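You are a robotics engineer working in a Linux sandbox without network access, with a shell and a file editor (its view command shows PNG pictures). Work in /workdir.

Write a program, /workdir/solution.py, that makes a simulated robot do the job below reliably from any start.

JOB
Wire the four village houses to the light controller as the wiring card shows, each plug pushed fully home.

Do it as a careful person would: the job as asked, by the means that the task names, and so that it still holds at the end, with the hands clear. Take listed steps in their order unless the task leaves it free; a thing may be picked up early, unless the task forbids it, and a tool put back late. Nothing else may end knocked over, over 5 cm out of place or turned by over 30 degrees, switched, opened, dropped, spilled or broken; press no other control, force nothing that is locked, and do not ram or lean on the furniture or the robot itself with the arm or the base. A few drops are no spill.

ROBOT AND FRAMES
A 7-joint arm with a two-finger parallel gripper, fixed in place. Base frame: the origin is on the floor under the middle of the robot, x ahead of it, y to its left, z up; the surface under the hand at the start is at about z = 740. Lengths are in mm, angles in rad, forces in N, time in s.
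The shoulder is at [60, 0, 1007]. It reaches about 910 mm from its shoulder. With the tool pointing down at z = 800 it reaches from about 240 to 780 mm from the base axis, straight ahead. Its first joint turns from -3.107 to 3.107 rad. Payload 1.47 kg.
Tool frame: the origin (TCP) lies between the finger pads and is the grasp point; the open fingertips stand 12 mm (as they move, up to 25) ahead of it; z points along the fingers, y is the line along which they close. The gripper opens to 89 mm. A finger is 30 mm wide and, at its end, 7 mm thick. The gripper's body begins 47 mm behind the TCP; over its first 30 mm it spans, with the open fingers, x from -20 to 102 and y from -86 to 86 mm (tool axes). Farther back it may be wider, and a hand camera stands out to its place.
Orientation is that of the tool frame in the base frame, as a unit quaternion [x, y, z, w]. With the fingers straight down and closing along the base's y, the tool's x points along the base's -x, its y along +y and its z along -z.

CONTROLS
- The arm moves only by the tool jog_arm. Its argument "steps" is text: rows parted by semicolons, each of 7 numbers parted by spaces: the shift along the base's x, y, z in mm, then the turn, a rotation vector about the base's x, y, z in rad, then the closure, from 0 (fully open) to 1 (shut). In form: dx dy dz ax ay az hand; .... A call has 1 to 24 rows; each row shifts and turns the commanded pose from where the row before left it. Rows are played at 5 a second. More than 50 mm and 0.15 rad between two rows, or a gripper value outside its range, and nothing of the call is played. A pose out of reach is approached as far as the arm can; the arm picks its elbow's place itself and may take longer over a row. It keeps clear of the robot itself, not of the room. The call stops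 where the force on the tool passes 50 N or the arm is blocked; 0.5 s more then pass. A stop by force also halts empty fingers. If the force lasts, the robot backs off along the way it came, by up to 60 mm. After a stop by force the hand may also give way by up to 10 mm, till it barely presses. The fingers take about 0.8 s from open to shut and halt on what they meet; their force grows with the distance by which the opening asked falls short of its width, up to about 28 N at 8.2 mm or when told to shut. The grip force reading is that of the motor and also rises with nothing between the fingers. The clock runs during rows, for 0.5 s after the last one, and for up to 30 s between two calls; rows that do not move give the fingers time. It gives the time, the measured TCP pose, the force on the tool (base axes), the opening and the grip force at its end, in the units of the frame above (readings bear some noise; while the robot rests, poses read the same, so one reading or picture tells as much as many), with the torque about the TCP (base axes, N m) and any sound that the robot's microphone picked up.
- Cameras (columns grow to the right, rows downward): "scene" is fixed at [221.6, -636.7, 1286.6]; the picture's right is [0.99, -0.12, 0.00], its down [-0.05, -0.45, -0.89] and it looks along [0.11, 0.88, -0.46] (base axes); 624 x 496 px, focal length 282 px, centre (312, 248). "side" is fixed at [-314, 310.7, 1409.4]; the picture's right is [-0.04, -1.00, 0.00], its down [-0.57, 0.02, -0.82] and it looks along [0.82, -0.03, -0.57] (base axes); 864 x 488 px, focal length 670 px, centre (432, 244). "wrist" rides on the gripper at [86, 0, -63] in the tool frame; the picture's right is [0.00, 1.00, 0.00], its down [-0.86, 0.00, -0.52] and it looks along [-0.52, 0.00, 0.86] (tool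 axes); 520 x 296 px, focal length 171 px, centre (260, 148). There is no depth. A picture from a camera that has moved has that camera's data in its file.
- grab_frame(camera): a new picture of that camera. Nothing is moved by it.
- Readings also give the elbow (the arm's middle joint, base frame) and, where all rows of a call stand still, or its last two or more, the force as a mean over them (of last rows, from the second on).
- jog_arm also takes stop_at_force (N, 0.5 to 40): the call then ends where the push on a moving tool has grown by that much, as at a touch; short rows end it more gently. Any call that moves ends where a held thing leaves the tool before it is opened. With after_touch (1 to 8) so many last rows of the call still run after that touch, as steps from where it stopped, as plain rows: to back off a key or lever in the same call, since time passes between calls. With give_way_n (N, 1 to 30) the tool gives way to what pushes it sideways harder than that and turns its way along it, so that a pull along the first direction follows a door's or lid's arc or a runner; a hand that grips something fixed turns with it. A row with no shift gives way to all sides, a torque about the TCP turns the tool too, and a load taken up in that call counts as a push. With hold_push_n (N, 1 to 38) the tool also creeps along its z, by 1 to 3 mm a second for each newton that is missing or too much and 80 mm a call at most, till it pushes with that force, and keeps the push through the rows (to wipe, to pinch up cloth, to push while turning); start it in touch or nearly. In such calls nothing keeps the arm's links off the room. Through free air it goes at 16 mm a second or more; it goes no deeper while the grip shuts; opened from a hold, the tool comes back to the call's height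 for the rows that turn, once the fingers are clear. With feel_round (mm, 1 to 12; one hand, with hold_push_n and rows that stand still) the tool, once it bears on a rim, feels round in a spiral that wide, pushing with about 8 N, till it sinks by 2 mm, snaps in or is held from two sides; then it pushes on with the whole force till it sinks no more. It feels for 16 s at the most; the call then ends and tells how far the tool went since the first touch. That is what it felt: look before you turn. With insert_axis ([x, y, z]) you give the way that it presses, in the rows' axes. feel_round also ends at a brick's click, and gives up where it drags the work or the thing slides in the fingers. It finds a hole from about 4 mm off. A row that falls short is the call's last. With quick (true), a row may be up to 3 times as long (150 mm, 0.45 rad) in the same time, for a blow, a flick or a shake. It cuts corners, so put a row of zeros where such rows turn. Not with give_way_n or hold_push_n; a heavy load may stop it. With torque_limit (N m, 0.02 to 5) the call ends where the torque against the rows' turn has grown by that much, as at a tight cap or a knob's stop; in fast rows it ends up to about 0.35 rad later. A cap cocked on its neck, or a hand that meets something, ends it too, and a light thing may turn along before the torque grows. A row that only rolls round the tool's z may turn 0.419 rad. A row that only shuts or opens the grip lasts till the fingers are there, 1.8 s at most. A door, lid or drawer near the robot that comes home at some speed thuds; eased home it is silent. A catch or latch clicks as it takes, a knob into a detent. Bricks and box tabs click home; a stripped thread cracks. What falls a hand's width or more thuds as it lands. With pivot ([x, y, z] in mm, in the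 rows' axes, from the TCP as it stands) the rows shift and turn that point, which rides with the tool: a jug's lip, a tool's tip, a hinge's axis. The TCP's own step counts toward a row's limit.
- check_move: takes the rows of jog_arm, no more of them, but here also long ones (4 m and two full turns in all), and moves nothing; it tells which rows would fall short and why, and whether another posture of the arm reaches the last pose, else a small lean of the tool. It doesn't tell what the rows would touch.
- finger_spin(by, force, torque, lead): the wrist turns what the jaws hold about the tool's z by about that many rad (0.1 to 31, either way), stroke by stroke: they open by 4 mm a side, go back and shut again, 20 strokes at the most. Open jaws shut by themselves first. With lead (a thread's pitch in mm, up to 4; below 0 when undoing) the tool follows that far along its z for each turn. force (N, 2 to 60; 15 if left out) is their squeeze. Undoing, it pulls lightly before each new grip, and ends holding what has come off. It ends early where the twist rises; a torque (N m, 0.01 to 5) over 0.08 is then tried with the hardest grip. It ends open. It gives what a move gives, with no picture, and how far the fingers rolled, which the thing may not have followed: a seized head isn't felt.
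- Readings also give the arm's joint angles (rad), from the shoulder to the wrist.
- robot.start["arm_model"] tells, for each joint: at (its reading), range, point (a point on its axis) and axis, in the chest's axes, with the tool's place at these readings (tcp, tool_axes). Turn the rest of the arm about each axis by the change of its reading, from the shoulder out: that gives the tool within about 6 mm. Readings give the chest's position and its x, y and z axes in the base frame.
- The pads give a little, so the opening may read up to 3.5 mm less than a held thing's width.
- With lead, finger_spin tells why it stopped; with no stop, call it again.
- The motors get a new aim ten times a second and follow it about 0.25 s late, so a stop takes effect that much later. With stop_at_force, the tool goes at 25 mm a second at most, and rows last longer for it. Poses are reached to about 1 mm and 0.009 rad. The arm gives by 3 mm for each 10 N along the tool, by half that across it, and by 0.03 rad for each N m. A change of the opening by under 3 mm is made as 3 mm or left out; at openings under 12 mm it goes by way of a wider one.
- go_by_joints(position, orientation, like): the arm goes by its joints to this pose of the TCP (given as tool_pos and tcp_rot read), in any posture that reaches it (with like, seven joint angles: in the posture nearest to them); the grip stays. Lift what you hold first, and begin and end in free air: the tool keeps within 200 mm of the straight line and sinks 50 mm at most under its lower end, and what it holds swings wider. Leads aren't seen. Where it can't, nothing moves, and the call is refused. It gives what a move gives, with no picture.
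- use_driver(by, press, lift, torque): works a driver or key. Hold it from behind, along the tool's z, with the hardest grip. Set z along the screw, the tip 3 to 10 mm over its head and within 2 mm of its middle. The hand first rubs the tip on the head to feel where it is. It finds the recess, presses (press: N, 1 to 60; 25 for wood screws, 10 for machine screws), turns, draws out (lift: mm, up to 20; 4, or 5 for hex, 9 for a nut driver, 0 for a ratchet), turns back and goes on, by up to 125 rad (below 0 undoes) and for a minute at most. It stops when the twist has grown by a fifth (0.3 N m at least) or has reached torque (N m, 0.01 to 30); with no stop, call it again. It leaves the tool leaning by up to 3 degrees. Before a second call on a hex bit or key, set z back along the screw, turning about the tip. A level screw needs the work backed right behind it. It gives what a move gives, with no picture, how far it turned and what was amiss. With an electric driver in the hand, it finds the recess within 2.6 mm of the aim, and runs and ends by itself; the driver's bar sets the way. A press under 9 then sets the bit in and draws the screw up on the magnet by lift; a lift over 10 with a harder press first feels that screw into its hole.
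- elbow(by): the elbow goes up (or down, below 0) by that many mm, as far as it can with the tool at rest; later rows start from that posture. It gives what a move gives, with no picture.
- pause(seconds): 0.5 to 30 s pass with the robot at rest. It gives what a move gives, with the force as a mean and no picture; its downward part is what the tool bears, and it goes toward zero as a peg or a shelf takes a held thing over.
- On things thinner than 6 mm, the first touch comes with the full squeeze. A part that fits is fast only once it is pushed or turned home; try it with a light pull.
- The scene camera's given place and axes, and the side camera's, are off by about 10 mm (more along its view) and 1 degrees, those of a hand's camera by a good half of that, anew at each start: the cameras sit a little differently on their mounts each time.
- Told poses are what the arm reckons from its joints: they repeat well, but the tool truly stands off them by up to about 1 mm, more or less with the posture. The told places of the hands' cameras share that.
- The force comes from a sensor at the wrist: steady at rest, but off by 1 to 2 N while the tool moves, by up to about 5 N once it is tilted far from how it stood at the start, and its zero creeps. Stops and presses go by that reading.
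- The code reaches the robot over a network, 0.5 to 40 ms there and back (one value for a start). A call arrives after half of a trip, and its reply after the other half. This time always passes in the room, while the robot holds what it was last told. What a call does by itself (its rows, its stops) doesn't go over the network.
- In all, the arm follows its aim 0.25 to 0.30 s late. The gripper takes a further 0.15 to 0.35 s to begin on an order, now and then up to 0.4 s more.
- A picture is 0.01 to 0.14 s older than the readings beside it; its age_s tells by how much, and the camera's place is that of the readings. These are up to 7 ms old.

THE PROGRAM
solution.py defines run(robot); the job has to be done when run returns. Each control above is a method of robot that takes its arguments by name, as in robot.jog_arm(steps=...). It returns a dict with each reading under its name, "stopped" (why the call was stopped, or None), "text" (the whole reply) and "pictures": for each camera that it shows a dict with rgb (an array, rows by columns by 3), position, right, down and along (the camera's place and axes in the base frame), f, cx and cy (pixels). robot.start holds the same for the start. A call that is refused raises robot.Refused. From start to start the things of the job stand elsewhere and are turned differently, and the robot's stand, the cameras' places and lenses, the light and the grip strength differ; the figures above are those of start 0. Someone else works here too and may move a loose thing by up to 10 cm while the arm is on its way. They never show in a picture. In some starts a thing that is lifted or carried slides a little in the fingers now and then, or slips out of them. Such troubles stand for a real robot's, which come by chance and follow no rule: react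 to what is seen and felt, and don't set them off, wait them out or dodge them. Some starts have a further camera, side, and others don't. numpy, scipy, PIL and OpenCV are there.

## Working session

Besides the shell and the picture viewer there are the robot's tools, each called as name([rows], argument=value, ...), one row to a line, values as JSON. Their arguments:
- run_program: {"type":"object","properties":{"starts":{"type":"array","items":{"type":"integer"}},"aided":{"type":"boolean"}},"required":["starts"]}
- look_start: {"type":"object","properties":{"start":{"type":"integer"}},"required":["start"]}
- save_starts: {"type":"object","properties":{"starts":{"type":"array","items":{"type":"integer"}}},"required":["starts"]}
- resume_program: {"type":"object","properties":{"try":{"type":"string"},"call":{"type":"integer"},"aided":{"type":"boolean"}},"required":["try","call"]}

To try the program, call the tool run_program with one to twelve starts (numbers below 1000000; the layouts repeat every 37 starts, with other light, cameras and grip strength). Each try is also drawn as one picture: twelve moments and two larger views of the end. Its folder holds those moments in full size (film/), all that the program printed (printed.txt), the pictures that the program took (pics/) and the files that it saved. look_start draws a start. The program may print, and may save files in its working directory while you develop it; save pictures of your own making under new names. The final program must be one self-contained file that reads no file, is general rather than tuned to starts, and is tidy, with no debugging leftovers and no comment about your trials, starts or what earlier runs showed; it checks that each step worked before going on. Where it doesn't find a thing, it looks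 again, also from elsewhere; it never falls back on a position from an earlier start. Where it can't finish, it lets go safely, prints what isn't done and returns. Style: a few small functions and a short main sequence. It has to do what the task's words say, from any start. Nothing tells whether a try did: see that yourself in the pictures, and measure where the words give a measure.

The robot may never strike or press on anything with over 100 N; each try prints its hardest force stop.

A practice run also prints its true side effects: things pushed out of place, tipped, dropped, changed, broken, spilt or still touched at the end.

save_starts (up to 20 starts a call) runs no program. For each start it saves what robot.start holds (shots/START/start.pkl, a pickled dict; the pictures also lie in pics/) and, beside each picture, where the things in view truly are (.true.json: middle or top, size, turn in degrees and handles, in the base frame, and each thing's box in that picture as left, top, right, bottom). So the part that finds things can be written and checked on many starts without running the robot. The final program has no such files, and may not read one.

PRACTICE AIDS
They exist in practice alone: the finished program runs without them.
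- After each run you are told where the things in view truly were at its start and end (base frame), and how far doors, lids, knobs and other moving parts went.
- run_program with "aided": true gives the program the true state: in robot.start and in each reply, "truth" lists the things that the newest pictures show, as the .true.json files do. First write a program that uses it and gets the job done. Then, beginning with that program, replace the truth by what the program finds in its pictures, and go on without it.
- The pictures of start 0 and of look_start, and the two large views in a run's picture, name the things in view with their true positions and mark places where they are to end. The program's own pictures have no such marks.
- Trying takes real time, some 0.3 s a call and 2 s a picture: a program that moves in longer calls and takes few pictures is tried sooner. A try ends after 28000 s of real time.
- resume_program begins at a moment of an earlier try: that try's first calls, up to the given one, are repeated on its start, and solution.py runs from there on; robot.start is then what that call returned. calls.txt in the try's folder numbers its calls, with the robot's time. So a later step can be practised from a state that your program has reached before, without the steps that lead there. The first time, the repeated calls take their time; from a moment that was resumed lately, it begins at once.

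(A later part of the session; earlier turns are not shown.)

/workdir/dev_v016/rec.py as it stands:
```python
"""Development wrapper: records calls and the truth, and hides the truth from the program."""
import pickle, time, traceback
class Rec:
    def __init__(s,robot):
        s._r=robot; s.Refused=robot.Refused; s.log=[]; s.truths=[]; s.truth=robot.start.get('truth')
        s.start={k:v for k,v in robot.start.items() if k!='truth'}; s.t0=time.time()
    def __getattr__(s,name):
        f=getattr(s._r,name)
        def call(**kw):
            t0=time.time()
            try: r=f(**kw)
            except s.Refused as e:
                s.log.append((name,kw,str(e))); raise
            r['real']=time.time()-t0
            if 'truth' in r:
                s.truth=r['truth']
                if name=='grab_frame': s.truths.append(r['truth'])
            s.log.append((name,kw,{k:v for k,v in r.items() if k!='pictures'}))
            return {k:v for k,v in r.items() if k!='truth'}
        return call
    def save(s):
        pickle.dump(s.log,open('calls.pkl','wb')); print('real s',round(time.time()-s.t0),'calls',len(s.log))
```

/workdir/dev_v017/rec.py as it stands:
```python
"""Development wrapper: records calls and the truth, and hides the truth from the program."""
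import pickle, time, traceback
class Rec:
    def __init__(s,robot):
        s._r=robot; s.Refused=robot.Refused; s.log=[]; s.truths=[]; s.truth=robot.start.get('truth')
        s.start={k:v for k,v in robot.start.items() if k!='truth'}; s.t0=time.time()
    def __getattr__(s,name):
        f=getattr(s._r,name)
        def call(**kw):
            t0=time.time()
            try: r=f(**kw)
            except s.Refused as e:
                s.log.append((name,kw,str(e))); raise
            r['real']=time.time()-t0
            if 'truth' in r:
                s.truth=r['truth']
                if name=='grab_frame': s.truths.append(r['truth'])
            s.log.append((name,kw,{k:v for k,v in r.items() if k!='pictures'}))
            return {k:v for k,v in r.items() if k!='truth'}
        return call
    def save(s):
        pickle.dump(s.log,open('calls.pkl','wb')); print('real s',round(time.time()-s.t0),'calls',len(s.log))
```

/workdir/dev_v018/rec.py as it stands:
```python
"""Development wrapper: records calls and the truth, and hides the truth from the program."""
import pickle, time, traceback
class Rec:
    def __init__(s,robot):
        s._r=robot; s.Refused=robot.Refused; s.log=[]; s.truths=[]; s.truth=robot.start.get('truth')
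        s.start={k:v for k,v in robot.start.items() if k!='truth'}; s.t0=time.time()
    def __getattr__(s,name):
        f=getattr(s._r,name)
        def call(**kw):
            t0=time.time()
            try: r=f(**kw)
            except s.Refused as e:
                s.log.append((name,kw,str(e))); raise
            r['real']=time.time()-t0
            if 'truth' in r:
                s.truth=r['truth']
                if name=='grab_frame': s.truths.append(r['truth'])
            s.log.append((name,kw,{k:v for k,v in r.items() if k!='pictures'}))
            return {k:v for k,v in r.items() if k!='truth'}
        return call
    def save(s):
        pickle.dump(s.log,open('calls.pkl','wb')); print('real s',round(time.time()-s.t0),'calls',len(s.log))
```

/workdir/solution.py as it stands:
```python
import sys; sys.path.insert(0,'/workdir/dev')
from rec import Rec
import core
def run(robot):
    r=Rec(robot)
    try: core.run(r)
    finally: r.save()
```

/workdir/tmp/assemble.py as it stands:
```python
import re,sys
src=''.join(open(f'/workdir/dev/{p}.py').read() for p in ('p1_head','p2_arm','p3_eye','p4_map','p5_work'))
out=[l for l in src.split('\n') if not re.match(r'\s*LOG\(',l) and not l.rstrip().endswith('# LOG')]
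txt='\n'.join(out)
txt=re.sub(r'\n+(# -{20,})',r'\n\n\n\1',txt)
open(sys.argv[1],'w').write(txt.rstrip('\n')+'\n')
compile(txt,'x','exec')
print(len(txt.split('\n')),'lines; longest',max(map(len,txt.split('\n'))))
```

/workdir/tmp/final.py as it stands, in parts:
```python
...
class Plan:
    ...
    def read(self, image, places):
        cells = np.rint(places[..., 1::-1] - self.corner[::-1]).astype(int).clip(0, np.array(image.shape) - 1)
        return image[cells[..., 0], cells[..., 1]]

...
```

```bash
cd /workdir && sed -n 1,330p tmp/single.py
```

```text
"""Wire the village houses to the light controller as the wiring card shows.

Places are in the row's frame (mm): its origin is on the table under the middle of the controller's
face, u runs along the row to the right, n into the row (the leads lie at n < 0), h is up.
A heading is the direction in the (u, n) plane in which a held plug's pin points.
"""
from collections import namedtuple
from itertools import permutations

import cv2
import numpy as np
from scipy.optimize import least_squares
from scipy.spatial.transform import Rotation

U, N, UP = np.eye(3)
TABLE_Z = 740.0

# The village
HOUSES = {"red": -278.0, "white": -163.0, "yellow": 163.0, "blue": 278.0}   # by their colours on the card
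OUTLETS = {1: -69.0, 2: -23.0, 3: 23.0, 4: 69.0}
SOCKET_NAMES = dict(zip(["barn", "church", "school", "mill"] + [f"outlet {number}" for number in OUTLETS],
                        [*HOUSES.values(), *OUTLETS.values()]))
SOCKETS = sorted(SOCKET_NAMES.values())
SOCKET_H = 40.5
EDGE_N = -310.0      # the table's front edge
ROW_BOXES = [((-336, 0, 0), (336, 140, 62)), ((-105, 0, 0), (105, 140, 67)), ((-336, 28, 0), (-105, 140, 155)),
             ((105, 28, 0), (336, 140, 155)), ((-180, 28, 0), (-146, 65, 226))]

# The leads
COLOURS = ("blue", "red", "white", "green")
PLUG_H = 6.4         # height of a lying plug's axis
CABLE = 520.0
PLUG_SCORE = 0.66    # a plug in plain view matches the outline at least this well
SEATED = -13.0       # n of the middle of a plug that is home

# The hand
LEAN = 0.12          # leans the hand's body away from the roofs
TIPS_Z = 24.5        # from the TCP to the nearly shut fingertips
GRIP_H = 27.0        # the TCP's height with the leaning fingertips just clear of the table
GRIP_BACK = 11.0     # the TCP stands this far behind a held plug's middle
DEEPEST_N = -20.0    # with the TCP any deeper, the fingertips are about to touch the row
PLUG_OPENING = 22.0
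TUG = 7.0            # a carried lead that pulls this hard (N) has snagged
LANE_N, LANE_H = -135.0, 105.0   # from here outward and upward the hand can turn freely
FULL_OPENING = 88.9

# The arm
SHOULDER = np.array([60.0, 0.0, 1007.0])
STRETCH = 642.0      # from the shoulder to the wrist, just short of a straight arm
WRIST = (76, 247)    # how far the wrist stands off the tool's axis, and behind the TCP
MAX_WINDING = 3.4    # the last joint's range, with what a swing of the elbow adds


class Stuck(Exception):
    """A step did not work out; the hand has to be freed and the table looked at again."""


def unit(angle):
    return np.array([np.cos(angle), np.sin(angle), 0.0])


def angle_of(vector):
    return np.arctan2(vector[1], vector[0])


def wrap(angle):
    return (angle + np.pi) % (2 * np.pi) - np.pi


def turn(rotvec):
    return cv2.Rodrigues(np.asarray(rotvec, float))[0]


def turn_between(a, b):
    return Rotation.from_matrix(b @ a.T).as_rotvec()


def attitude(heading, lean=0.0, roll=0.0):
    """Tool axes with the fingers down, the camera behind the heading, the tips leaning ahead and rolled to its left."""
    return turn(UP * heading) @ turn(U * roll) @ turn(-N * lean) * [-1, 1, -1]


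def lattice(us, ns, hs):
    return np.array([(u, n, h) for u in us for n in ns for h in hs], float)


def placed(points, poses):
    """Points (ahead, aside, up) as they lie for each of the poses (u, n, heading)."""
    cos, sin, (x, y, z) = np.cos(poses[:, 2:]), np.sin(poses[:, 2:]), points.T
    return np.stack(np.broadcast_arrays(poses[:, :1] + cos * x - sin * y, poses[:, 1:2] + sin * x + cos * y, z), -1)


def row_frame(pose):
    """Origin and axes of the row's frame in the base frame, from its x, y and yaw."""
    return np.array([pose[0], pose[1], TABLE_Z]), turn(UP * pose[2])


# ---------------------------------------------------------------- moving the arm

class Arm:
    """Moves the tool to poses given in the row's frame and keeps the newest readings."""

    def __init__(self, robot):
        self.robot, self.reply = robot, robot.start
        self.origin, self.axes = row_frame([0, 0, 0])
        self.aim, self.opening = self.base_pose(), FULL_OPENING
        self.lowest = np.inf   # the lowest height reached so far: that of the table, as the arm reckons it

    def base_pose(self):
        return np.array(self.reply["tool_pos"]), Rotation.from_quat(self.reply["tcp_rot"]).as_matrix()

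    p = property(lambda self: (self.base_pose()[0] - self.origin) @ self.axes)
    rot = property(lambda self: self.axes.T @ self.base_pose()[1])
    target = property(lambda self: (self.aim[0] - self.origin) @ self.axes)
    shoulder = property(lambda self: (SHOULDER - self.origin) @ self.axes)
    heading = property(lambda self: self.angles()[0])
    up = property(lambda self: -attitude(*self.angles() * [1, 0, 1])[:, 2])   # upward along the fingers' faces
    force = property(lambda self: np.array(self.reply["ft_force"]) @ self.axes)
    width = property(lambda self: self.reply["grip_width"])

    def angles(self):
        """The commanded heading, lean and roll."""
        heading, roll, pitch = Rotation.from_matrix(self.axes.T @ self.aim[1] * [-1, 1, -1]).as_euler("ZXY")
        return np.array([heading, -pitch, roll])

    def reaches(self, p, rot):
        x, y, z = (self.shoulder - p) @ rot
        return np.hypot(np.hypot(x, y) - WRIST[0], z + WRIST[1]) < STRETCH

    def winding(self, p, heading):
        """The last joint's angle for a pose with the elbow up, not wrapped."""
        return angle_of(p - self.shoulder) - heading - np.pi

    def headings(self, p, heading):
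        """The ways to turn to a heading at a place that the last joint allows, the shortest first."""
        now, joint = self.winding(self.target, self.heading), self.reply["joint angles"][6]
        offset = joint + wrap(now - joint) - now
        ways = self.heading + wrap(heading - self.heading) + 2 * np.pi * np.array([0, -1, 1])
        return sorted((way for way in ways if abs(self.winding(p, way) + offset) <= MAX_WINDING),
                      key=lambda way: abs(way - self.heading))

    def jog(self, rows, **options):
        closure = 1 - self.opening / FULL_OPENING
        steps = ";".join(" ".join(f"{value:.5f}" for value in [*row, closure]) for row in rows)
        self.reply = self.robot.jog_arm(steps=steps, **options)
        self.lowest = min(self.lowest, self.p[2])

    def rest(self):
        self.jog(np.zeros((3, 6)))

    def grip(self, opening):
        self.opening = opening
        self.rest()

    def line(self, p, heading=None, lean=None, roll=None, step=45.0, **options):
        """Goes straight to a pose; angles left out stay. Returns False if the move was stopped or fell short."""
        start = np.r_[self.target, self.angles()]
        goal = np.r_[p, [old if new is None else new for old, new in zip(start[3:], (heading, lean, roll))]]
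        count = int(max(np.linalg.norm((goal - start)[:3]) / step, np.linalg.norm((goal - start)[3:]) / 0.13)) + 1
        poses = [self.aim] + [(self.origin + self.axes @ pose[:3], self.axes @ attitude(*pose[3:]))
                              for pose in np.linspace(start, goal, count + 1)[1:]]
        rows = np.array([np.r_[b[0] - a[0], turn_between(a[1], b[1])] for a, b in zip(poses, poses[1:])])
        parts = (np.linalg.norm(rows[:, 3:], axis=1) / 0.145).astype(int) + 1
        rows = (rows / parts[:, None]).repeat(parts, 0)
        for done in range(0, len(rows), 24):
            self.jog(rows[done:done + 24], **options)
            if self.reply["stopped"] or "out of reach" in self.reply["text"]:
                self.aim = self.base_pose()
                return False
        self.aim = poses[-1]
        return True

    def move(self, *pose, **options):
        if not self.line(*pose, **options):
            raise Stuck("a move was stopped" if self.reply["stopped"] else "a place is out of reach")

    def settle(self, p, heading, lean, roll):
        """Goes to a pose near by in free air and corrects what the readings show to be off."""
        for _ in range(4):
            self.move(p, self.heading + wrap(heading - self.heading), lean, roll)
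            askew = np.linalg.norm(turn_between(self.rot, attitude(heading, lean, roll)))
            if np.linalg.norm(self.p - p) < 0.5 and askew < 0.012:
                break
            self.aim = self.base_pose()

    def to_lane(self):
        """Rises, then draws back from the row."""
        if self.target[2] < LANE_H - 1:
            self.line(np.r_[self.target[:2], LANE_H], stop_at_force=TUG)
        if self.target[1] > LANE_N + 1:
            self.line(lane(self.target))

    def travel(self, p, heading, lean, roll=0.0, later=None):
        """Takes the empty hand to a place above the leads, turning only where it is clear of the row.
        Of two ways round it takes the one that suits a later place and heading."""
        self.to_lane()
        ways = self.headings(p, heading)
        if later:
            ways.sort(key=lambda way: min(abs(way - end) for end in self.headings(*later)))
        return self.line(lane(p), ways[0], lean, roll) and (np.allclose(lane(p), p) or self.line(p))

    def unwind(self):
        """Brings the elbow back up if it has drifted aside, so that no joint runs into its end."""
        drift = abs(self.reply["joint angles"][2])
        if drift > 1.3:
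            self.travel(np.array([np.clip(self.target[0], -100, 100), -190, 280]), self.side_heading(), 0.0)
            p, rot = self.aim
            like = [angle_of(p - SHOULDER), -0.2, 0, 2.1, 0, 1.2, wrap(self.winding(self.target, self.heading))]
            try:
                self.reply = self.robot.go_by_joints(position=p.tolist(), like=like,
                                                     orientation=Rotation.from_matrix(rot).as_quat().tolist())
            except self.robot.Refused:
                return
        elif drift > 0.3:
            self.reply = self.robot.elbow(by=300)
        self.aim = self.base_pose()

    def side_heading(self):
        """The nearer heading along the row."""
        return np.pi if self.reply["joint angles"][6] > 0 else 0.0


def lane(p):
    return np.array([p[0], min(p[1], LANE_N), max(p[2], LANE_H)])


# ---------------------------------------------------------------- the hand camera and the row

View = namedtuple("View", "rgb position axes f centre clear")   # clear: the rows above the fingertips


class Eye:
    """The hand camera. Its mounting error (6 numbers) and the row's pose (3) are fitted together."""

    def __init__(self, arm):
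        self.arm, self.fit, self.sightings = arm, np.zeros(9), []
        p, rot = arm.base_pose()
        self.mount = rot.T @ (arm.robot.start["pictures"]["wrist"]["position"] - p)

    def look(self):
        picture = self.arm.robot.grab_frame(camera="wrist")["pictures"]["wrist"]
        p, rot = self.arm.base_pose()
        view = View(picture["rgb"], p + rot @ self.mount, np.c_[picture["right"], picture["down"], picture["along"]],
                    picture["f"], np.array([picture["cx"], picture["cy"]]) - 0.5, 0)
        tip = self.arm.p + self.arm.rot @ [18, 0, TIPS_Z if self.arm.width < 80 else 14]
        return view._replace(clear=self.project(view, tip)[1] - 3)

    def camera(self, view, fit=None):
        """The camera's place and axes in the row's frame."""
        fit = self.fit if fit is None else fit
        origin, axes = row_frame(fit[6:])
        return (view.position + view.axes @ fit[:3] - origin) @ axes, axes.T @ view.axes @ turn(fit[3:6])

    def project(self, view, points, fit=None):
        position, axes = self.camera(view, fit)
        rays = (points - position) @ axes
        return rays[..., :2] / np.maximum(rays[..., 2:], 1.0) * view.f + view.centre

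    def sample(self, view, points):
        """The picture's colours at a grid of points (black outside of it)."""
        pixels = self.project(view, points).astype(np.float32)
        return cv2.remap(view.rgb, pixels, None, cv2.INTER_CUBIC).astype(np.float32)

    def find_socket(self, view, u, window):
        """Where a socket's middle shows on the row's face, or None: a pale ring on the controller, else a hole."""
        ring, cell = u in OUTLETS.values(), 0.5
        half = 11.5 if ring else 7.0
        span = np.arange(-half, half + cell, cell)
        radius = np.hypot(*np.meshgrid(span, span))
        pattern = cv2.GaussianBlur(((radius > 3.3) & (radius < (9.3 if ring else 99))).astype(np.float32), (0, 0), 1.6)
        span = np.arange(-half - window, half + window + cell, cell)
        points = np.array([u, 0, SOCKET_H]) + span[None, :, None] * U + span[:, None, None] * UP
        pixels = self.project(view, points[[0, 0, -1, -1], [0, -1, 0, -1]])
        size = np.sqrt(cv2.contourArea(cv2.convexHull(pixels.astype(np.float32)))) / (span[-1] - span[0])
        if (pixels < 0).any() or (pixels > 2 * view.centre).any() or size < 0.36:
            return None
        match = cv2.matchTemplate(self.sample(view, points).mean(2), pattern, cv2.TM_CCOEFF_NORMED)
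        i, j = np.unravel_index(match.argmax(), match.shape)
        if match[i, j] < (0.85 if ring else 0.75) or min(i, j) == 0 or max(i, j) == len(match) - 1:
            return None
        shift = np.array([j + peak(match[i, j - 1:j + 2]), 0, i + peak(match[i - 1:i + 2, j])]) * cell
        return np.array([u - window, 0, SOCKET_H - window]) + shift

    def calibrate(self, view, window):
        """Adds the sockets that a view shows to the fit. Returns their number."""
        seen = [(u, self.find_socket(view, u, window)) for u in SOCKETS]
        seen = [(u, point) for u, point in seen if point is not None]
        if len(seen) < 3:
            return 0
        self.sightings.append((view, np.array([[u, 0, SOCKET_H] for u, _ in seen]),
                               self.project(view, np.array([point for _, point in seen]))))

        def misfit(fit):
            errors = [(self.project(v, points, fit) - pixels).ravel() for v, points, pixels in self.sightings]
            return np.concatenate(errors + [fit[:3] / 20, fit[3:6] / 0.04])

        self.fit = least_squares(misfit, self.fit, loss="soft_l1", f_scale=0.4, x_scale=[1] * 3 + [0.003] * 3 + [1, 1, 0.003]).x
        self.arm.origin, self.arm.axes = row_frame(self.fit[6:])
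        return len(seen)


def peak(three):
    """Offset of a parabola's top from the middle of three values."""
    return (three[0] - three[2]) / (2 * (three[0] - 2 * three[1] + three[2]) - 1e-9)


def locate(eye, view, looks, poses):
    """The pose (u, n, yaw) of a thing at which its points best meet their masks, and the share that do."""
    looks = [(np.pad(mask, 1), points) for mask, points in looks]

    def score(poses):
        total = 0
        for mask, points in looks:
            pixels = (eye.project(view, placed(points, poses)) + 1.5).astype(int).clip(0, np.array(mask.shape[::-1]) - 1)
            total = total + mask[pixels[..., 1], pixels[..., 0]].mean(1)
        return total / len(looks)

    scores, dice = score(poses), np.random.default_rng(0)
    for spread in (1.0, 0.5, 0.25):
        best = poses[np.argsort(-scores)[:60]]
        poses = (best[:, None] + dice.normal(size=(60, 60, 3)) * spread * np.array([10, 10, 0.04])).reshape(-1, 3)
        scores = score(poses)
    return poses[np.argsort(-scores)[:30]].mean(0), scores.max()


def gable(u):
    return np.r_[lattice([u - 32, u + 32], [40], [72, 108]), lattice([u - 12, u + 12], [40], [120])]


def row_looks(rgb):
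```

```bash
cd /workdir && sed -n 330,640p tmp/single.py
```

```text
def row_looks(rgb):
    """Masks of the row's colours in a picture, each with points of the row that have that colour."""
    image = cv2.GaussianBlur(rgb.astype(np.float32), (0, 0), 0.8) + 1
    (r, g, b), value = image.transpose(2, 0, 1), image.max(2)
    tint = 1 - image.min(2) / value
    dark, pale = (value < 85) & (tint < 0.35), (value > 85) & (tint < 0.24)
    table = (tint > 0.24) & (tint < 0.52) & (r > g) & (g > b) & (g > 0.72 * r)
    return [((g < 0.5 * r) & (b < 0.5 * r), gable(HOUSES["red"])), (b > 1.4 * r, gable(HOUSES["blue"])),
            ((b < 0.35 * r) & (g > 0.58 * r), gable(HOUSES["yellow"])),
            (dark, lattice(range(-92, 93, 46), [0], [10, 56])), (dark, lattice(range(-92, 93, 46), [6, 60], [66])),
            (pale, lattice([-320, -240, -200, -120], [0], [12, 52])), (pale, lattice([120, 200, 240, 320], [0], [12, 52])),
            (table, lattice(range(-300, 301, 120), [-8], [0]))]


def spot_row(eye, view):
    """Sets the row's pose to what best explains a view's colours, in plain, warm or cool light.
    Returns the share that it explains."""
    distance, azimuth, skew = lattice(np.arange(420, 880, 16), angle_of(view.axes[:, 2]) + np.arange(-1.1, 1.1, 0.025),
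                                      np.arange(-0.8, 0.81, 0.07)).T
    poses = np.c_[distance * np.cos(azimuth), distance * np.sin(azimuth), azimuth + skew - np.pi / 2]
    eye.fit, eye.sightings = np.zeros(9), []
    fits = [locate(eye, view, row_looks(view.rgb / cast), poses) for cast in ([1, 1, 1], [1.1, 1, 0.92], [0.93, 1, 1.07])]
    eye.fit[6:], share = max(fits, key=lambda fit: fit[1])
    return share


def find_row(arm, eye):
    """Looks round from high up until the row is in view, then measures it and the camera from near by."""
    for heading in (0.7, 0.0, 1.4, -0.6, 2.0):
        arm.origin, arm.axes = row_frame([0, 0, 0])
        arm.line(np.r_[arm.target[:2], max(arm.target[2], 320)])
        p = 390 * unit(heading + 0.3) + 320 * UP
        arm.line(p, arm.headings(p, heading)[0], 0.15)
        if spot_row(eye, eye.look()) > 0.62 and measure_row(arm, eye):
            return
    raise Stuck("the row of houses was not found")


def measure_row(arm, eye):
    """Finds the sockets from above the row's rough place, then fits row and camera to them. Tells if that worked."""
    arm.origin, arm.axes = row_frame(eye.fit[6:])
    for u, skew in ((-40, -0.3), (60, 0.3)):
        arm.travel(np.array([u, -170, 270]), np.pi / 2 + skew, 0.45)
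        view = eye.look()
        if spot_row(eye, view) > 0.62 and eye.calibrate(view, 20):
            break
    else:
        return False
    for u, h, skew in ((0, 150, -0.3), (-130, 110, -0.9), (130, 110, 0.9), (0, 110, 0.3)):
        arm.travel(np.array([u, LANE_N, h]), np.pi / 2 + skew, 0.1)
        arm.rest()
        eye.calibrate(eye.look(), 9)
    return len(eye.sightings) >= 4


# ---------------------------------------------------------------- the wiring card

CARD_LINES = np.array([272.5, 229.5, 186.0, 142.0])   # heights of its four lines
DIGITS = {1: [(-6, 9), (3, 15), (3, -15)],
          2: [(-7, 9), (-3, 15), (4, 15), (7, 9), (4, 1), (-7, -15), (8, -15)],
          3: [(-7, 10), (-2, 15), (6, 12), (5, 4), (0, 1), (8, -6), (6, -13), (-2, -15), (-7, -10)],
          4: [(5, -15), (5, 15), (1, 15), (-8, -7), (9, -7)]}


def on_card(xs, hs):
    """Points on the card's leaning face, in the card's own frame."""
    points = lattice(xs, [0], np.ravel(hs))
    return points + np.outer(0.47 * (points[:, 2] - 261), N)


def spot_card(eye, view):
    grey = cv2.GaussianBlur(view.rgb.min(2).astype(np.float32), (0, 0), 0.7) + 1
    ink = ((1 - grey / cv2.dilate(grey, np.ones((13, 13)))) / 0.5).clip(0, 1)
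    paper = (1 - ink) * (grey > 0.72 * view.rgb.max(2))
    lines = CARD_LINES[:, None]
    looks = [(ink, on_card([155, 163], lines + [-13, -4, 4, 13])), (ink, on_card(range(-48, 121, 24), lines - 9.5)),
             (ink, np.r_[on_card([-188, -166], lines - 6), on_card(range(-140, -70, 20), lines)]),
             (paper, on_card([-203, 137, 180, 200], lines + [-14, 0, 14])),
             (paper, np.r_[on_card([-45, -30, 100, 118], lines + [2, 14]), on_card([-130, -90], lines + [-20, 20])])]
    return locate(eye, view, looks, lattice(np.arange(-220, 221, 8), np.arange(190, 360, 14), np.arange(-0.25, 0.26, 0.06)))


def hues(tint):
    """How much a printed colour, given as a share of the paper's, looks like each named one."""
    r, g, b = tint
    return {"red": r - max(g, b), "green": g - max(r, b), "blue": b - max(r, g), "yellow": min(r, g) - b,
            "white": tint.min() - 0.85}


def digits(patch):
    """How much a printed sign looks like each digit."""
    def likeness(strokes):
        pattern = np.zeros((44, 32), np.float32)
        cv2.polylines(pattern, [np.array(strokes) + (16, 22)], False, 1.0, 5)
        return cv2.matchTemplate(patch, -cv2.GaussianBlur(pattern, (0, 0), 2), cv2.TM_CCOEFF_NORMED).max()
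    return {number: likeness(strokes) for number, strokes in DIGITS.items()}


def read_column(names, likenesses):
    """The order of the names that suits a column's four entries best, or None if another is nearly as good."""
    ranking = sorted((sum(likeness[name] for likeness, name in zip(likenesses, order)), order)
                     for order in permutations(names))
    return ranking[-1][1] if ranking[-1][0] - ranking[-2][0] > 0.2 else None


def read_columns(eye, view):
    """The card's houses, lead colours and outlets, line by line."""
    pose, _ = spot_card(eye, view)

    def patch(xs, hs):
        return eye.sample(view, placed(on_card(xs, hs), pose[None]).reshape(len(xs), len(hs), 3).transpose(1, 0, 2))

    def colour(xs, hs):
        return np.median(patch(xs, hs).reshape(-1, 3), 0) + 1

    houses = [colour(range(-187, -166, 4), h + np.arange(-10, 1, 2)) / colour(range(-145, -70, 5), [h + 20])
              for h in CARD_LINES]
    leads = [colour(range(-45, 120, 5), h + np.arange(-11, -7.5)) / colour([-45, -35, 105, 115], [h + 4, h + 12])
             for h in CARD_LINES]
    numbers = [patch(range(138, 181), h + np.arange(-27, 28)).mean(2) for h in CARD_LINES]
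    return (read_column(HOUSES, [*map(hues, houses)]), read_column(COLOURS, [*map(hues, leads)]),
            read_column(OUTLETS, [*map(digits, numbers)]))


def read_card(arm, eye):
    """For each lead's colour, the places u of its two sockets."""
    for u, h, lean in ((0, 370, 0.85), (90, 420, 0.8), (-90, 420, 0.8), (0, 330, 0.95), (160, 370, 0.9)):
        arm.travel(np.array([u, LANE_N, h]), np.pi / 2 + 0.25, lean)
        view = eye.look()
        columns = read_columns(eye, view)
        if all(columns):
            return {colour: sorted([HOUSES[house], OUTLETS[outlet]]) for house, colour, outlet in zip(*columns)}
    raise Stuck("the wiring card could not be read")


# ---------------------------------------------------------------- finding the leads

Plug = namedtuple("Plug", "colour p heading score")
TABLE, UNSEEN = len(COLOURS), len(COLOURS) + 1
TRACK_STEP = 4
# The leads' colours and the table's own, each divided by the table's, and how far shade may dim them
TINTS = np.array([[0.38, 0.70, 1.55], [1.24, 0.43, 0.50], [1.62, 1.87, 2.33], [0.51, 1.10, 0.79], [1, 1, 1]])
DIMMEST = (0.5, 0.5, 0.66, 0.5, 0.2)


def classify(tints):
    """Which of TINTS each colour is nearest to, with shade allowed for."""
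    misses = []
    for tint, dimmest in zip(TINTS, DIMMEST):
        light = (tints @ tint / (tint @ tint)).clip(dimmest, 1.25)
        misses.append(((tints - light[:, None] * tint) ** 2).sum(1))
    return np.argmin(np.transpose(misses) * [1, 1, 1.2, 0.55, 1], 1)


def plug_outline(slope):
    """Points on and round a plug seen at a slope along its axis, and weights: above 0 where its colour shows."""
    points = lattice(np.arange(-36, 37, 1.5), np.arange(-10.5, 11, 1.5), [0])
    x, y = points[:, 0], abs(points[:, 1])
    bulge = slope * np.sqrt((42 - y ** 2).clip(0))
    half = np.select([x > 13.5 + bulge, x > -12.5 - bulge, x > -23], [-9, 6.5, 3.5], 2.0)
    weights = np.where(y < half, 1.0, -0.5 * (y > half + 1) * (y < half + 4.6))
    weights[(x > 14 + bulge) & (x < 20 + bulge) & (y > 2) & (y < 7)] = -1.0
    weights[(x > 27) & (y < 4)] = -0.7
    return points[weights != 0], weights[weights != 0] / abs(weights).sum()


class Plan:
    """The table from above, in cells of 1 mm: which lead's colour lies where."""

    def __init__(self, eye, views, left=-540, right=540, height=PLUG_H):
        self.corner = np.array([left, EDGE_N + 6])
        u, n = np.meshgrid(np.arange(left, right), np.arange(self.corner[1], 0))
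        points = np.stack([u, n, np.full(u.shape, height)], -1)
        self.labels, nearest = np.full(u.shape, UNSEEN), np.full(u.shape, np.inf)
        for view in views:
            pixels = eye.project(view, points)
            seen = (pixels > 1).all(2) & (pixels < [2 * view.centre[0] - 1, view.clear]).all(2)
            distance = np.linalg.norm(points - eye.camera(view)[0], axis=2)
            better = seen & (distance < nearest)
            if better.any():
                rgb = eye.sample(view, points)
                self.labels[better] = classify(rgb[better] / np.median(rgb[seen], 0))
                nearest[better] = distance[better]
        self.labels[[0, -1]] = self.labels[:, [0, -1]] = UNSEEN

    def read(self, image, places):
        cells = np.rint(places[..., 1::-1] - self.corner[::-1]).astype(int).clip(0, np.array(image.shape) - 1)
        return image[cells[..., 0], cells[..., 1]]

    def places(self, mask):
        return np.argwhere(mask)[:, ::-1] + self.corner

    def lead(self, colour):
        return self.labels == COLOURS.index(colour)

    def others(self, colour):
        return (self.labels < TABLE) & ~self.lead(colour)

    def evidence(self, colour):
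        """1 where a lead shows, -1 on the bare table, 0 where it may be hidden."""
        return cv2.GaussianBlur(self.lead(colour) * 1.0 - (self.labels == TABLE), (0, 0), 0.8)

    def plugs(self, colour, slope=0.15):
        """What may be plugs of a colour, whole or half hidden, the clearest first."""
        evidence, (outline, weights), found = self.evidence(colour), plug_outline(slope), []
        thick = self.places(cv2.blur(self.lead(colour) * 1.0, (9, 9)) > 0.7)[::2]
        poses = np.array([[*place, angle] for place in thick for angle in np.arange(0, 6.28, 0.2)]).reshape(-1, 3)
        scores = self.read(evidence, placed(outline, poses)) @ weights
        while len(found) < 4 and len(poses):
            near = poses[scores.argmax()] + lattice(*[np.arange(-2, 2.1, 0.5)] * 2, np.arange(-0.2, 0.21, 0.025))
            fine = self.read(evidence, placed(outline, near)) @ weights
            pose = near[np.argsort(-fine)[:12]].mean(0)
            found.append(Plug(colour, np.r_[pose[:2], PLUG_H], pose[2], fine.max()))
            ahead, aside = ((poses[:, :2] - pose[:2]) @ turn(UP * pose[2])[:2, :2]).T
            apart = (abs(ahead) > 24) | (abs(aside) > 10)
            poses, scores = poses[apart], scores[apart]
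        return found

    def crowding(self, poses, length, near):
        """For each pose, the share of the strips under the two fingers that leads take up."""
        strips = lattice(np.arange(-length / 2, length / 2, 2), np.r_[-near:-21:-2, near:21:2], [0])
        return self.read(self.labels < TABLE, placed(strips, poses)).mean(1)

    def overhangs(self, colour):
        """The places where a lead runs over the table's front edge."""
        rim = self.lead(colour)[:14].astype(np.uint8)
        _, _, boxes, middles = cv2.connectedComponentsWithStats(cv2.morphologyEx(rim, cv2.MORPH_CLOSE, np.ones((3, 3))))
        return [middle + self.corner for box, middle in zip(boxes[1:], middles[1:]) if box[3] > 9]

    def follow(self, colour, start, heading=None):
        """Places TRACK_STEP apart along a lead from a place on it, going straight on where cables cross."""
        own = cv2.GaussianBlur(self.lead(colour) * 1.0, (0, 0), 1.5)
        others = cv2.dilate(self.others(colour) * 1.0, np.ones((5, 5)))
        gain = np.maximum((3 * own).clip(0, 1.5) - 0.5, 0.45 * others - 0.5) - (self.labels == UNSEEN)
        bends = np.linspace(-0.45, 0.45, 7)
        tracks = lattice(start[:1], start[1:2], np.arange(0, 6.28, 0.15) if heading is None else [heading])[:, None]
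        scores, best, top = np.zeros(len(tracks)), tracks[0], 0
        while len(tracks) and tracks.shape[1] * TRACK_STEP < CABLE + 80:
            parents = np.arange(len(tracks)).repeat(len(bends))
            headings = (tracks[:, -1, 2:] + bends).ravel()
            steps = np.c_[tracks[parents, -1, :2] + TRACK_STEP * np.c_[np.cos(headings), np.sin(headings)], headings]
            retraced = (((tracks[parents, :-3, :2] - steps[:, None, :2]) ** 2).sum(2) < 7 ** 2).any(1)
            scores = (scores[:, None] - 3 * bends ** 2).ravel() + np.minimum(self.read(gain, steps), np.where(retraced, -0.1, 1))
            order = np.argsort(-scores)
            keep = order[np.sort(np.unique(np.rint(steps[order] / [2.5, 2.5, 0.25]), axis=0, return_index=True)[1])][:400]
            keep = keep[scores[keep] > top - 5]
            tracks, scores = np.concatenate([tracks[parents[keep]], steps[keep, None]], 1), scores[keep]
            if len(keep) and scores[0] > top:
                best, top = tracks[0], scores[0]
        return best[:, :2]

    def seat(self, colour, u):
        """How far along n the middle of a plug in front of a socket is, going by its rear end, or None."""
        ns = np.arange(-3, -48, -1)
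        rows = self.read(self.lead(colour), lattice(u + np.arange(-14, 15), ns, [0])).reshape(-1, len(ns))
        wide = rows.sum(0) > 9.5
        fits = [(2 * wide[max(k - 16, 0):k].mean() - wide[k:k + 8].mean(), n) for k, n in enumerate(ns) if n < -18]
        return max(fits)[1] + 13 if max(fits)[0] > 1.1 else None


def survey(arm, eye, again=False):
    """Maps the table from places along the row; a second look is taken from other places."""
    arm.opening = FULL_OPENING
    heading, views = arm.side_heading(), []
    places = lattice([-330, -110, 110, 330], [-200], [260]) if again else lattice([-300, -100, 100, 300], [-150], [280])
    for place in places[::-1] if arm.p[0] > 0 else places:
        arm.travel(place - attitude(heading, -0.3) @ eye.mount, heading, -0.3)
        views.append(eye.look())
        arm.unwind()
    return Plan(eye, views)


# ---------------------------------------------------------------- room for the hand

def hand_hull():
    """Points on the slightly open hand, in the tool's axes."""
    def block(xs, ys, zs):
        return lattice(*(np.linspace(a, b, int(abs(b - a) / 12) + 2) for a, b in (xs, ys, zs)))

    gap = PLUG_OPENING / 2
    links = [block((-10, 10), (0, gap + 25.5 + 0.7 * (back - 27)), (-back, -back)) for back in range(18, 50, 2)]
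    half = np.concatenate(links + [
        block((-16, 16), (gap, gap + 7), (TIPS_Z, 14)), block((-16, 16), (gap, gap + 13), (14, -15)),
        block((-22, 22), (0, 52), (-47, -47)), block((-30, 30), (0, 52), (-90, -90)),
        block((-37, 37), (0, 45), (-150, -200)), block((-58, -30), (0, 25), (-85, -85)),
        block((22, 116), (0, 45), (-62, -62))])
    return np.unique(np.r_[half, half * [1, -1, 1]], axis=0)


HAND = hand_hull()


def hand_fits(arm, p, heading, home):
    """Whether the hand can come down to p without touching the row or the plugs in its sockets."""
    if not arm.reaches(np.r_[p[:2], LANE_H], attitude(heading, LEAN)):
        return False
    points = p + HAND @ attitude(heading, LEAN).T
    boxes = ROW_BOXES + [((u - 7, -45, 0), (u + 7, 0, 48)) for u in home]
    return not any(((points > np.subtract(low, 2.5)) & (points < np.add(high, 2.5))).all(1).any() for low, high in boxes)


def roll_at(arm, u):
    """The least roll about the pin that brings a socket well within reach."""
    rolls = np.copysign(np.arange(0, 0.41, 0.05), arm.shoulder[0] - u)
    return next((roll for roll in rolls if arm.reaches([u, 0, LANE_H], attitude(np.pi / 2, LEAN, roll))), rolls[-1])


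def grip_place(plug, roll=0.0):
    return plug.p + attitude(plug.heading, 0, roll) @ [GRIP_BACK, 0, PLUG_H - GRIP_H]
```

```bash
cd /workdir && sed -n 640,945p tmp/single.py
```

```text
def can_take(arm, plan, plug, home, crowding):
    tips = (plug.p - (GRIP_BACK - 3) * unit(plug.heading))[:2]
    return (plan.crowding(np.array([[*tips, plug.heading]]), 36, 10)[0] < crowding
            and hand_fits(arm, grip_place(plug), plug.heading, home))


# ---------------------------------------------------------------- gripping and letting go

def hover(arm, p, heading, roll=0.0, later=None):
    arm.opening = PLUG_OPENING
    if not arm.travel(np.r_[p[:2], LANE_H], heading, LEAN, roll, later):
        raise Stuck("the hand did not get there")
    arm.grip(PLUG_OPENING)


def pinch(arm, p, heading, roll=0.0, depth=0.0):
    """Brings the open fingers down astride something, feeling for what may lie under them, and shuts them."""
    arm.settle(p + 14 * arm.up, heading, LEAN, roll)
    arm.line(arm.target - (14 + depth) * arm.up, step=2.5, stop_at_force=4)
    if arm.p[2] > max(p[2], arm.lowest) + 2:
        raise Stuck("something lies under the fingers")
    arm.grip(0)


def release(arm):
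    """Opens the fingers and lifts them straight up, so that cables slide off; one that holds is given slack."""
    arm.grip(PLUG_OPENING)
    for _ in range(4):
        arm.line(arm.target + max(170 - arm.target[2], 0) * arm.up, stop_at_force=TUG)
        if not arm.reply["stopped"]:
            return
        arm.line(arm.target + 25 * unit(angle_of(arm.force)), stop_at_force=TUG)


def lay_down(arm):
    """Puts whatever is held on the table, clear of the row, and lets go."""
    if arm.opening == 0 and arm.width > 1.5 and arm.p[2] > GRIP_H + 10:
        if arm.target[1] > LANE_N + 1:
            arm.line([arm.target[0], LANE_N, arm.target[2]], roll=0.0, stop_at_force=TUG)
        arm.line(np.r_[arm.target[:2], GRIP_H + 4], step=4, stop_at_force=4)
    release(arm)


# ---------------------------------------------------------------- plugging in

def take(arm, eye, plug, u, home):
    """Looks at a plug again from near by and grips it. Returns its middle in the tool's axes."""
    hover(arm, grip_place(plug), plug.heading, later=(u * U - 30 * N, np.pi / 2))
    plan = Plan(eye, [eye.look()], int(plug.p[0]) - 80, int(plug.p[0]) + 80)
    near = [other for other in plan.plugs(plug.colour, slope=0.7) if other.score > 0.55
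            and np.linalg.norm(other.p - plug.p) < 12 and abs(wrap(other.heading - plug.heading)) < 0.4]
    if not near or not hand_fits(arm, grip_place(near[0]), near[0].heading, home):
        raise Stuck("the plug is not where it was")
    pinch(arm, grip_place(near[0]), near[0].heading)
    if not 11.5 < arm.width < 14.5:
        raise Stuck("the fingers did not close on the plug alone")
    return (near[0].p - arm.p) @ arm.rot


def carry(arm, u, attempt):
    """Takes the held plug to the lane in front of a socket; where the wrist can turn either way round,
    attempts take turns. If the lead snags, it goes back for slack."""
    arm.move(np.r_[arm.target[:2], LANE_H], stop_at_force=TUG)
    if arm.target[1] > LANE_N:
        arm.move(lane(arm.target), stop_at_force=TUG)
    start, heading, ways = arm.target, arm.heading, arm.headings(u * U - 30 * N, np.pi / 2)
    if not arm.line([u, LANE_N, LANE_H], ways[attempt % len(ways)], stop_at_force=TUG):
        arm.line(start, arm.headings(start, heading)[0], stop_at_force=TUG)
        raise Stuck("the plug could not be carried to its socket")
    if arm.width < 11:
        raise Stuck("the plug has slipped out of the fingers")


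def push(arm):
    """Pushes the held plug ahead in steps, giving way to the sides, and then takes the load off it.
    Returns "home" once it has snapped in and goes no deeper, "blocked" or "stiff"."""
    rest, shift, snapped, depths, forces = arm.force, 8 * N, False, [], []
    outcome = None
    while outcome is None:
        arm.move(arm.target + shift, step=4)
        force = arm.force - rest
        depths.append(arm.p[1])
        forces.append(-force[1])
        shift = 3 * N + (0.3 * force * [1, 0, 1]).clip(-1.5, 1.5)
        gain, too_deep = depths[-1] - depths[np.argmax(np.array(forces) > 2.5)], depths[-1] > DEEPEST_N
        if snapped and (depths[-1] - depths[-2] < 0.6 and forces[-1] > 14 or forces[-1] > 26 or too_deep):
            outcome = "home"
        snapped = snapped or "snap" in arm.reply["text"]
        if not snapped and forces[-1] > 16 and gain < 1.2:
            outcome = "blocked"
        elif not snapped and (forces[-1] > 36 or too_deep):
            outcome = "stiff"
    arm.move(arm.target - max(forces[-1], 0) / 2.2 * N, step=6)
    return outcome


def insert(arm, eye, u, held):
    """Feels for the socket with the pin, pushes the plug home and lets go of it."""
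    roll = roll_at(arm, u)
    front = np.array([u, -30, SOCKET_H]) - attitude(np.pi / 2, LEAN, roll) @ held
    arm.move(front - 25 * N + 8 * UP, roll=roll, stop_at_force=TUG)
    for aside, up in ((0, 0), (0, 3), (0, -3), (0, 6), (3, 1), (-3, 1)):
        arm.settle(front + aside * U + up * UP, np.pi / 2, LEAN, roll)
        outcome = push(arm)
        if outcome == "home":
            return release(arm)
        arm.line(np.r_[arm.target[0], front[1], arm.target[2]], step=6)
        if outcome == "stiff":
            break
    raise Stuck("the plug did not go into its socket")


def holds_fast(arm, colour, u):
    """Tries the plug in a socket with a light pull; one that comes out is laid on the table."""
    roll = roll_at(arm, u)
    p = grip_place(Plug(colour, np.array([u, SEATED, SOCKET_H]), np.pi / 2, 1), roll)
    hover(arm, p, np.pi / 2, roll)
    rest = arm.force
    pinch(arm, p, np.pi / 2, roll)
    start = arm.target
    while arm.width > 11 and arm.target[1] > start[1] - 7:
        arm.move(arm.target - N)
        if (arm.force - rest)[1] > 2.5:
            arm.move(start)
            release(arm)
            return True
    lay_down(arm)
    return False


def check_sockets(arm, eye, wiring, home):
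    """Looks down on all sockets and brings home up to date; where the look leaves a doubt, the hand decides."""
    arm.opening, views = FULL_OPENING, []
    for u in sorted((-220, 0, 220), reverse=bool(arm.p[0] > 0)):
        arm.travel(np.array([u, -100, LANE_H + 15]), -np.pi / 2, -0.45)
        views.append(eye.look())
        arm.unwind()
    plan = Plan(eye, views, -330, 330, SOCKET_H)
    seats = {(u, colour): plan.seat(colour, u) for colour, sockets in wiring.items() for u in sockets}
    usual, last = np.median([SEATED] + [n for n in seats.values() if n is not None]), len(home) == len(SOCKETS)
    for (u, colour), n in seats.items():
        if (u in home) != (n is not None) or last and n < usual - 2:
            try:
                fast = holds_fast(arm, colour, u)
            except Stuck:
                fast = u in home and n is not None
                lay_down(arm)
            home.pop(u, None)
            if fast:
                home[u] = colour


# ---------------------------------------------------------------- pulling a plug into the open

def loose_plugs(plan, colour, home):
    """What may be plugs of a colour, without those in their sockets."""
    return [plug for plug in plan.plugs(colour)
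            if not any(home[u] == colour and abs(plug.p[0] - u) < 25 and plug.p[1] > -32 for u in home)]


def track_from_end(plan, colour, plug, tethers, dice):
    """A lead's track from a loose end, or None. It is followed from the plug, and from the socket of its other
    end, and the fuller track is taken. With neither to go by, it is taken up at a thick spot."""
    tracks = [plan.follow(colour, np.array([u, -8]), -np.pi / 2)[::-1] for u in tethers]
    if plug:
        tracks.append(plan.follow(colour, plug.p, plug.heading + np.pi))
    tracks = tracks or [plan.follow(colour, spot.p) for spot in plan.plugs(colour)]
    return max(tracks, key=lambda track: len(track) + dice.uniform(0, 30), default=None)


def cable_hold(arm, plan, colour, track, first, home, dice):
    """Where on a track, early but from its place first on, the fingers can best take the cable alone.
    Returns the TCP's place, the heading and the place's number."""
    numbers = np.arange(first, len(track) - 3)
    ahead, behind = track[numbers + 3] - track[numbers], track[numbers] - track[numbers - 3]
    poses = np.c_[track[numbers], angle_of((ahead + behind).T)]
    clutter = plan.crowding(poses, 38, 6) + plan.read(cv2.blur(plan.others(colour) * 1.0, (21, 21)), poses)
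    bend = abs(wrap(angle_of(ahead.T) - angle_of(behind.T)))
    costs = TRACK_STEP * numbers + 3000 * clutter + 150 * bend + dice.uniform(0, 40, len(numbers))
    for k in np.argsort(costs):
        hold = np.r_[poses[k, :2], GRIP_H]
        for heading in sorted(poses[k, 2] + [0, np.pi], key=lambda heading: abs(wrap(arm.winding(hold, heading)))):
            if hand_fits(arm, hold - 3 * unit(heading), heading, home):
                return hold - 3 * unit(heading), heading, numbers[k]
    raise Stuck("the cable is nowhere free")


def open_place(plan, track, number, tethers, dice):
    """Where to pull a place of a track so that the plug at its start, carried or trailing, ends in the open."""
    end, hold = track[0], track[number]
    taken = ((plan.labels == UNSEEN) | (plan.labels < TABLE)).astype(np.uint8)
    cv2.polylines(taken, [np.rint(track[:number + 20] - plan.corner).astype(np.int32)], False, 0, 9)
    room = cv2.distanceTransform(1 - cv2.circle(taken, np.rint(end - plan.corner).astype(int).tolist(), 16, 0, -1), cv2.DIST_L2, 3)
    goals = lattice(np.arange(-340, 341, 20), np.arange(EDGE_N + 55, LANE_N + 1, 15), [0])[:, :2]
    carried, trailing = goals + end - hold, np.tile(end, (len(goals), 1))
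    for share in np.linspace(0, 1, 30):
        hand = hold + share * (goals - hold)
        link = np.linalg.norm(trailing - hand, axis=1, keepdims=True)
        trailing = hand + (trailing - hand) * np.minimum(1, TRACK_STEP * number / link)
    way, drawn = np.linalg.norm(goals - hold, axis=1), np.linalg.norm(trailing - end, axis=1)
    worth = dice.uniform(0, 10, len(goals)) + 2 * drawn.clip(0, 50) - 0.04 * way - (way - 220).clip(0)
    for ends in (carried, trailing):
        worth += plan.read(room, ends).clip(0, 45) - 0.5 * (abs(ends[:, 1] + 160) - 70).clip(0)
    for u in tethers:
        worth -= 3 * (np.linalg.norm(goals - [u, -40], axis=1) - (CABLE - 80 - TRACK_STEP * number)).clip(0)
    return goals[worth.argmax()]


def take_cable(arm, p, heading):
    hover(arm, p, heading)
    pinch(arm, p, heading, depth=4)
    if arm.width < 1.5:
        raise Stuck("the fingers missed the cable")
    arm.move(np.r_[p[:2], 80], stop_at_force=TUG)


def pull_free(arm, plan, colour, plug, home, dice):
    """Takes a lead by its cable and draws a plug that is hemmed in, hidden or hanging over the edge into the open."""
    tethers, overhangs = [u for u in home if home[u] == colour], plan.overhangs(colour)
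    track = track_from_end(plan, colour, plug, tethers, dice)
    if plug is None and overhangs and (len(overhangs) % 2 or track is None):
        p, heading, _ = cable_hold(arm, plan, colour, plan.follow(colour, dice.choice(overhangs)), 4, home, dice)
        u = tethers[0] if tethers else p[0]
        take_cable(arm, p, heading)
        arm.line([u, LANE_N, 240], stop_at_force=TUG)
        arm.line([u, -60, 285], stop_at_force=TUG)
        goal = [u - np.copysign(150, u), LANE_N]
    elif track is not None:
        p, heading, number = cable_hold(arm, plan, colour, track, 12, home, dice)
        goal = open_place(plan, track, number, tethers, dice)
        take_cable(arm, p, heading)
    else:
        raise Stuck("it is not in view")
    arm.move(np.r_[goal, 80], stop_at_force=TUG)
    lay_down(arm)


# ---------------------------------------------------------------- the job

def choose(plan, wiring, home, setbacks):
    """The lead to work on next and its loose plugs in plain view, in the order to take them. A begun lead comes
    first, then one that might slide off the table, then the one nearest to the row, before others cover it."""
    options = []
    for colour, sockets in wiring.items():
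        loose = sum(u not in home for u in sockets)
        if loose:
            plugs = [plug for plug in loose_plugs(plan, colour, home) if plug.score > PLUG_SCORE][:loose]
            ns = [plug.p[1] for plug in plugs] or [LANE_N]
            at_edge = min(ns) < EDGE_N + 50
            plugs.sort(key=lambda plug: plug.p[1], reverse=not at_edge)
            options.append(((-(setbacks[colour] // 5), loose == 1, at_edge, max(ns)), colour, plugs))
    return max(options, key=lambda option: option[0])[1:]


def socket_for(plug, plugs, sockets):
    """The free socket for a plug: the one on its side of the lead, so that the lead does not cross itself."""
    for other in plugs:
        if other is not plug and len(sockets) == 2:
            return sockets[int(np.cross(unit(plug.heading), other.p - plug.p)[2] > 0)]
    return min(sockets, key=lambda u: abs(u - plug.p[0]))


def wire(arm, eye, wiring, home):
    """Works on one plug at a time, with a fresh look before each, until all are seen to be home."""
    setbacks, dice, failed, trouble = dict.fromkeys(COLOURS, 0), np.random.default_rng(0), None, False
    while len(home) < len(SOCKETS) and sum(setbacks.values()) < 60:
        plan = survey(arm, eye, again=trouble)
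        colour, plugs = choose(plan, wiring, home, setbacks)
        ready = [plug for plug in plugs if can_take(arm, plan, plug, home, 0.02 + 0.01 * setbacks[colour])
                 and (failed is None or np.linalg.norm(plug.p - failed.p) > 12)]
        failed, trouble = None, False
        try:
            if ready:
                u = socket_for(ready[0], plugs, [u for u in wiring[colour] if u not in home])
                held = take(arm, eye, ready[0], u, home)
                carry(arm, u, setbacks[colour])
                insert(arm, eye, u, held)
                home[u] = colour
            else:
                pull_free(arm, plan, colour, plugs[-1 - setbacks[colour] % len(plugs)] if plugs else None, home, dice)
        except Stuck as why:
            print(f"{colour} lead: {why}")
            failed, trouble = ready[0] if ready else None, True
            lay_down(arm)
        before = len(home)
        if trouble or before == len(SOCKETS):
            check_sockets(arm, eye, wiring, home)
        setbacks[colour] += trouble or not ready or len(home) < before


def run(robot):
    arm = Arm(robot)
    eye, home = Eye(arm), {}
    try:
        find_row(arm, eye)
        wire(arm, eye, read_card(arm, eye), home)
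    except (Stuck, robot.Refused) as why:
        print(f"Giving up: {why}")
        lay_down(arm)
    arm.line(np.r_[lane(arm.target)[:2], 250])
    missing = [name for name, u in SOCKET_NAMES.items() if u not in home]
    print("Not done: no plug is home in " + ", ".join(missing) if missing else "All eight plugs are home.")
```

```bash
cd /workdir && cp -r dev dev_v020 && python3 tmp/assemble.py solution.py && python3 -c "
import ast,sys
src=open('solution.py').read()
t=ast.parse(src)
names=set()
for n in ast.walk(t):
    if isinstance(n,(ast.FunctionDef,ast.ClassDef)): names.add(n.name)
for n in t.body:
    if isinstance(n,ast.Assign):
        for tg in n.targets:
            for m in ast.walk(tg):
                if isinstance(m,ast.Name): names.add(m.id)
import re
print([n for n in names if len(re.findall(r'\b'+n+r'\b',src))<2])
import solution
"; grep -n "LOG" solution.py | head; cat tmp/final.py | head -40
```

```text
943 lines; longest 131
['run']
"""Wire the village houses to the light controller as the wiring card shows.

Places are in the row's frame (mm): its origin is on the table under the middle of the controller's
face, u runs along the row to the right, n into the row (the leads lie at n < 0), h is up.
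A heading is the direction in the (u, n) plane in which a held plug's pin points.
"""
from collections import namedtuple

import cv2
import numpy as np
from scipy.optimize import least_squares
from scipy.spatial.transform import Rotation

U, N, UP = np.eye(3)
TABLE_Z = 740.0

# The village
HOUSES = {"red": -278.0, "white": -163.0, "yellow": 163.0, "blue": 278.0}   # by their colours on the card
OUTLETS = {1: -69.0, 2: -23.0, 3: 23.0, 4: 69.0}
SOCKET_NAMES = dict(zip(["barn", "church", "school", "mill"] + [f"outlet {number}" for number in OUTLETS],
                        [*HOUSES.values(), *OUTLETS.values()]))
SOCKETS = sorted(SOCKET_NAMES.values())
SOCKET_H = 40.5
EDGE_N = -310.0      # the table's front edge
ROW_BOXES = [((-336, 0, 0), (336, 140, 62)), ((-105, 0, 0), (105, 140, 67)), ((-336, 28, 0), (-105, 140, 155)),
             ((105, 28, 0), (336, 140, 155)), ((-180, 28, 0), (-146, 65, 226))]

# The leads
COLOURS = ("blue", "red", "white", "green")
PLUG_H = 6.4         # height of a lying plug's axis
CABLE = 520.0
PLUG_SCORE = 0.66    # a plug in plain view matches the outline at least this well
SEATED = -13.0       # n of the middle of a plug that is home

# The hand
LEAN = 0.12          # leans the hand's body away from the roofs
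TIPS_Z = 24.5        # from the TCP to the nearly shut fingertips
GRIP_H = 27.0        # the TCP's height with the leaning fingertips just clear of the table
GRIP_BACK = 11.0     # the TCP stands this far behind a held plug's middle
DEEPEST_N = -20.0    # with the TCP any deeper, the fingertips are about to touch the row
```

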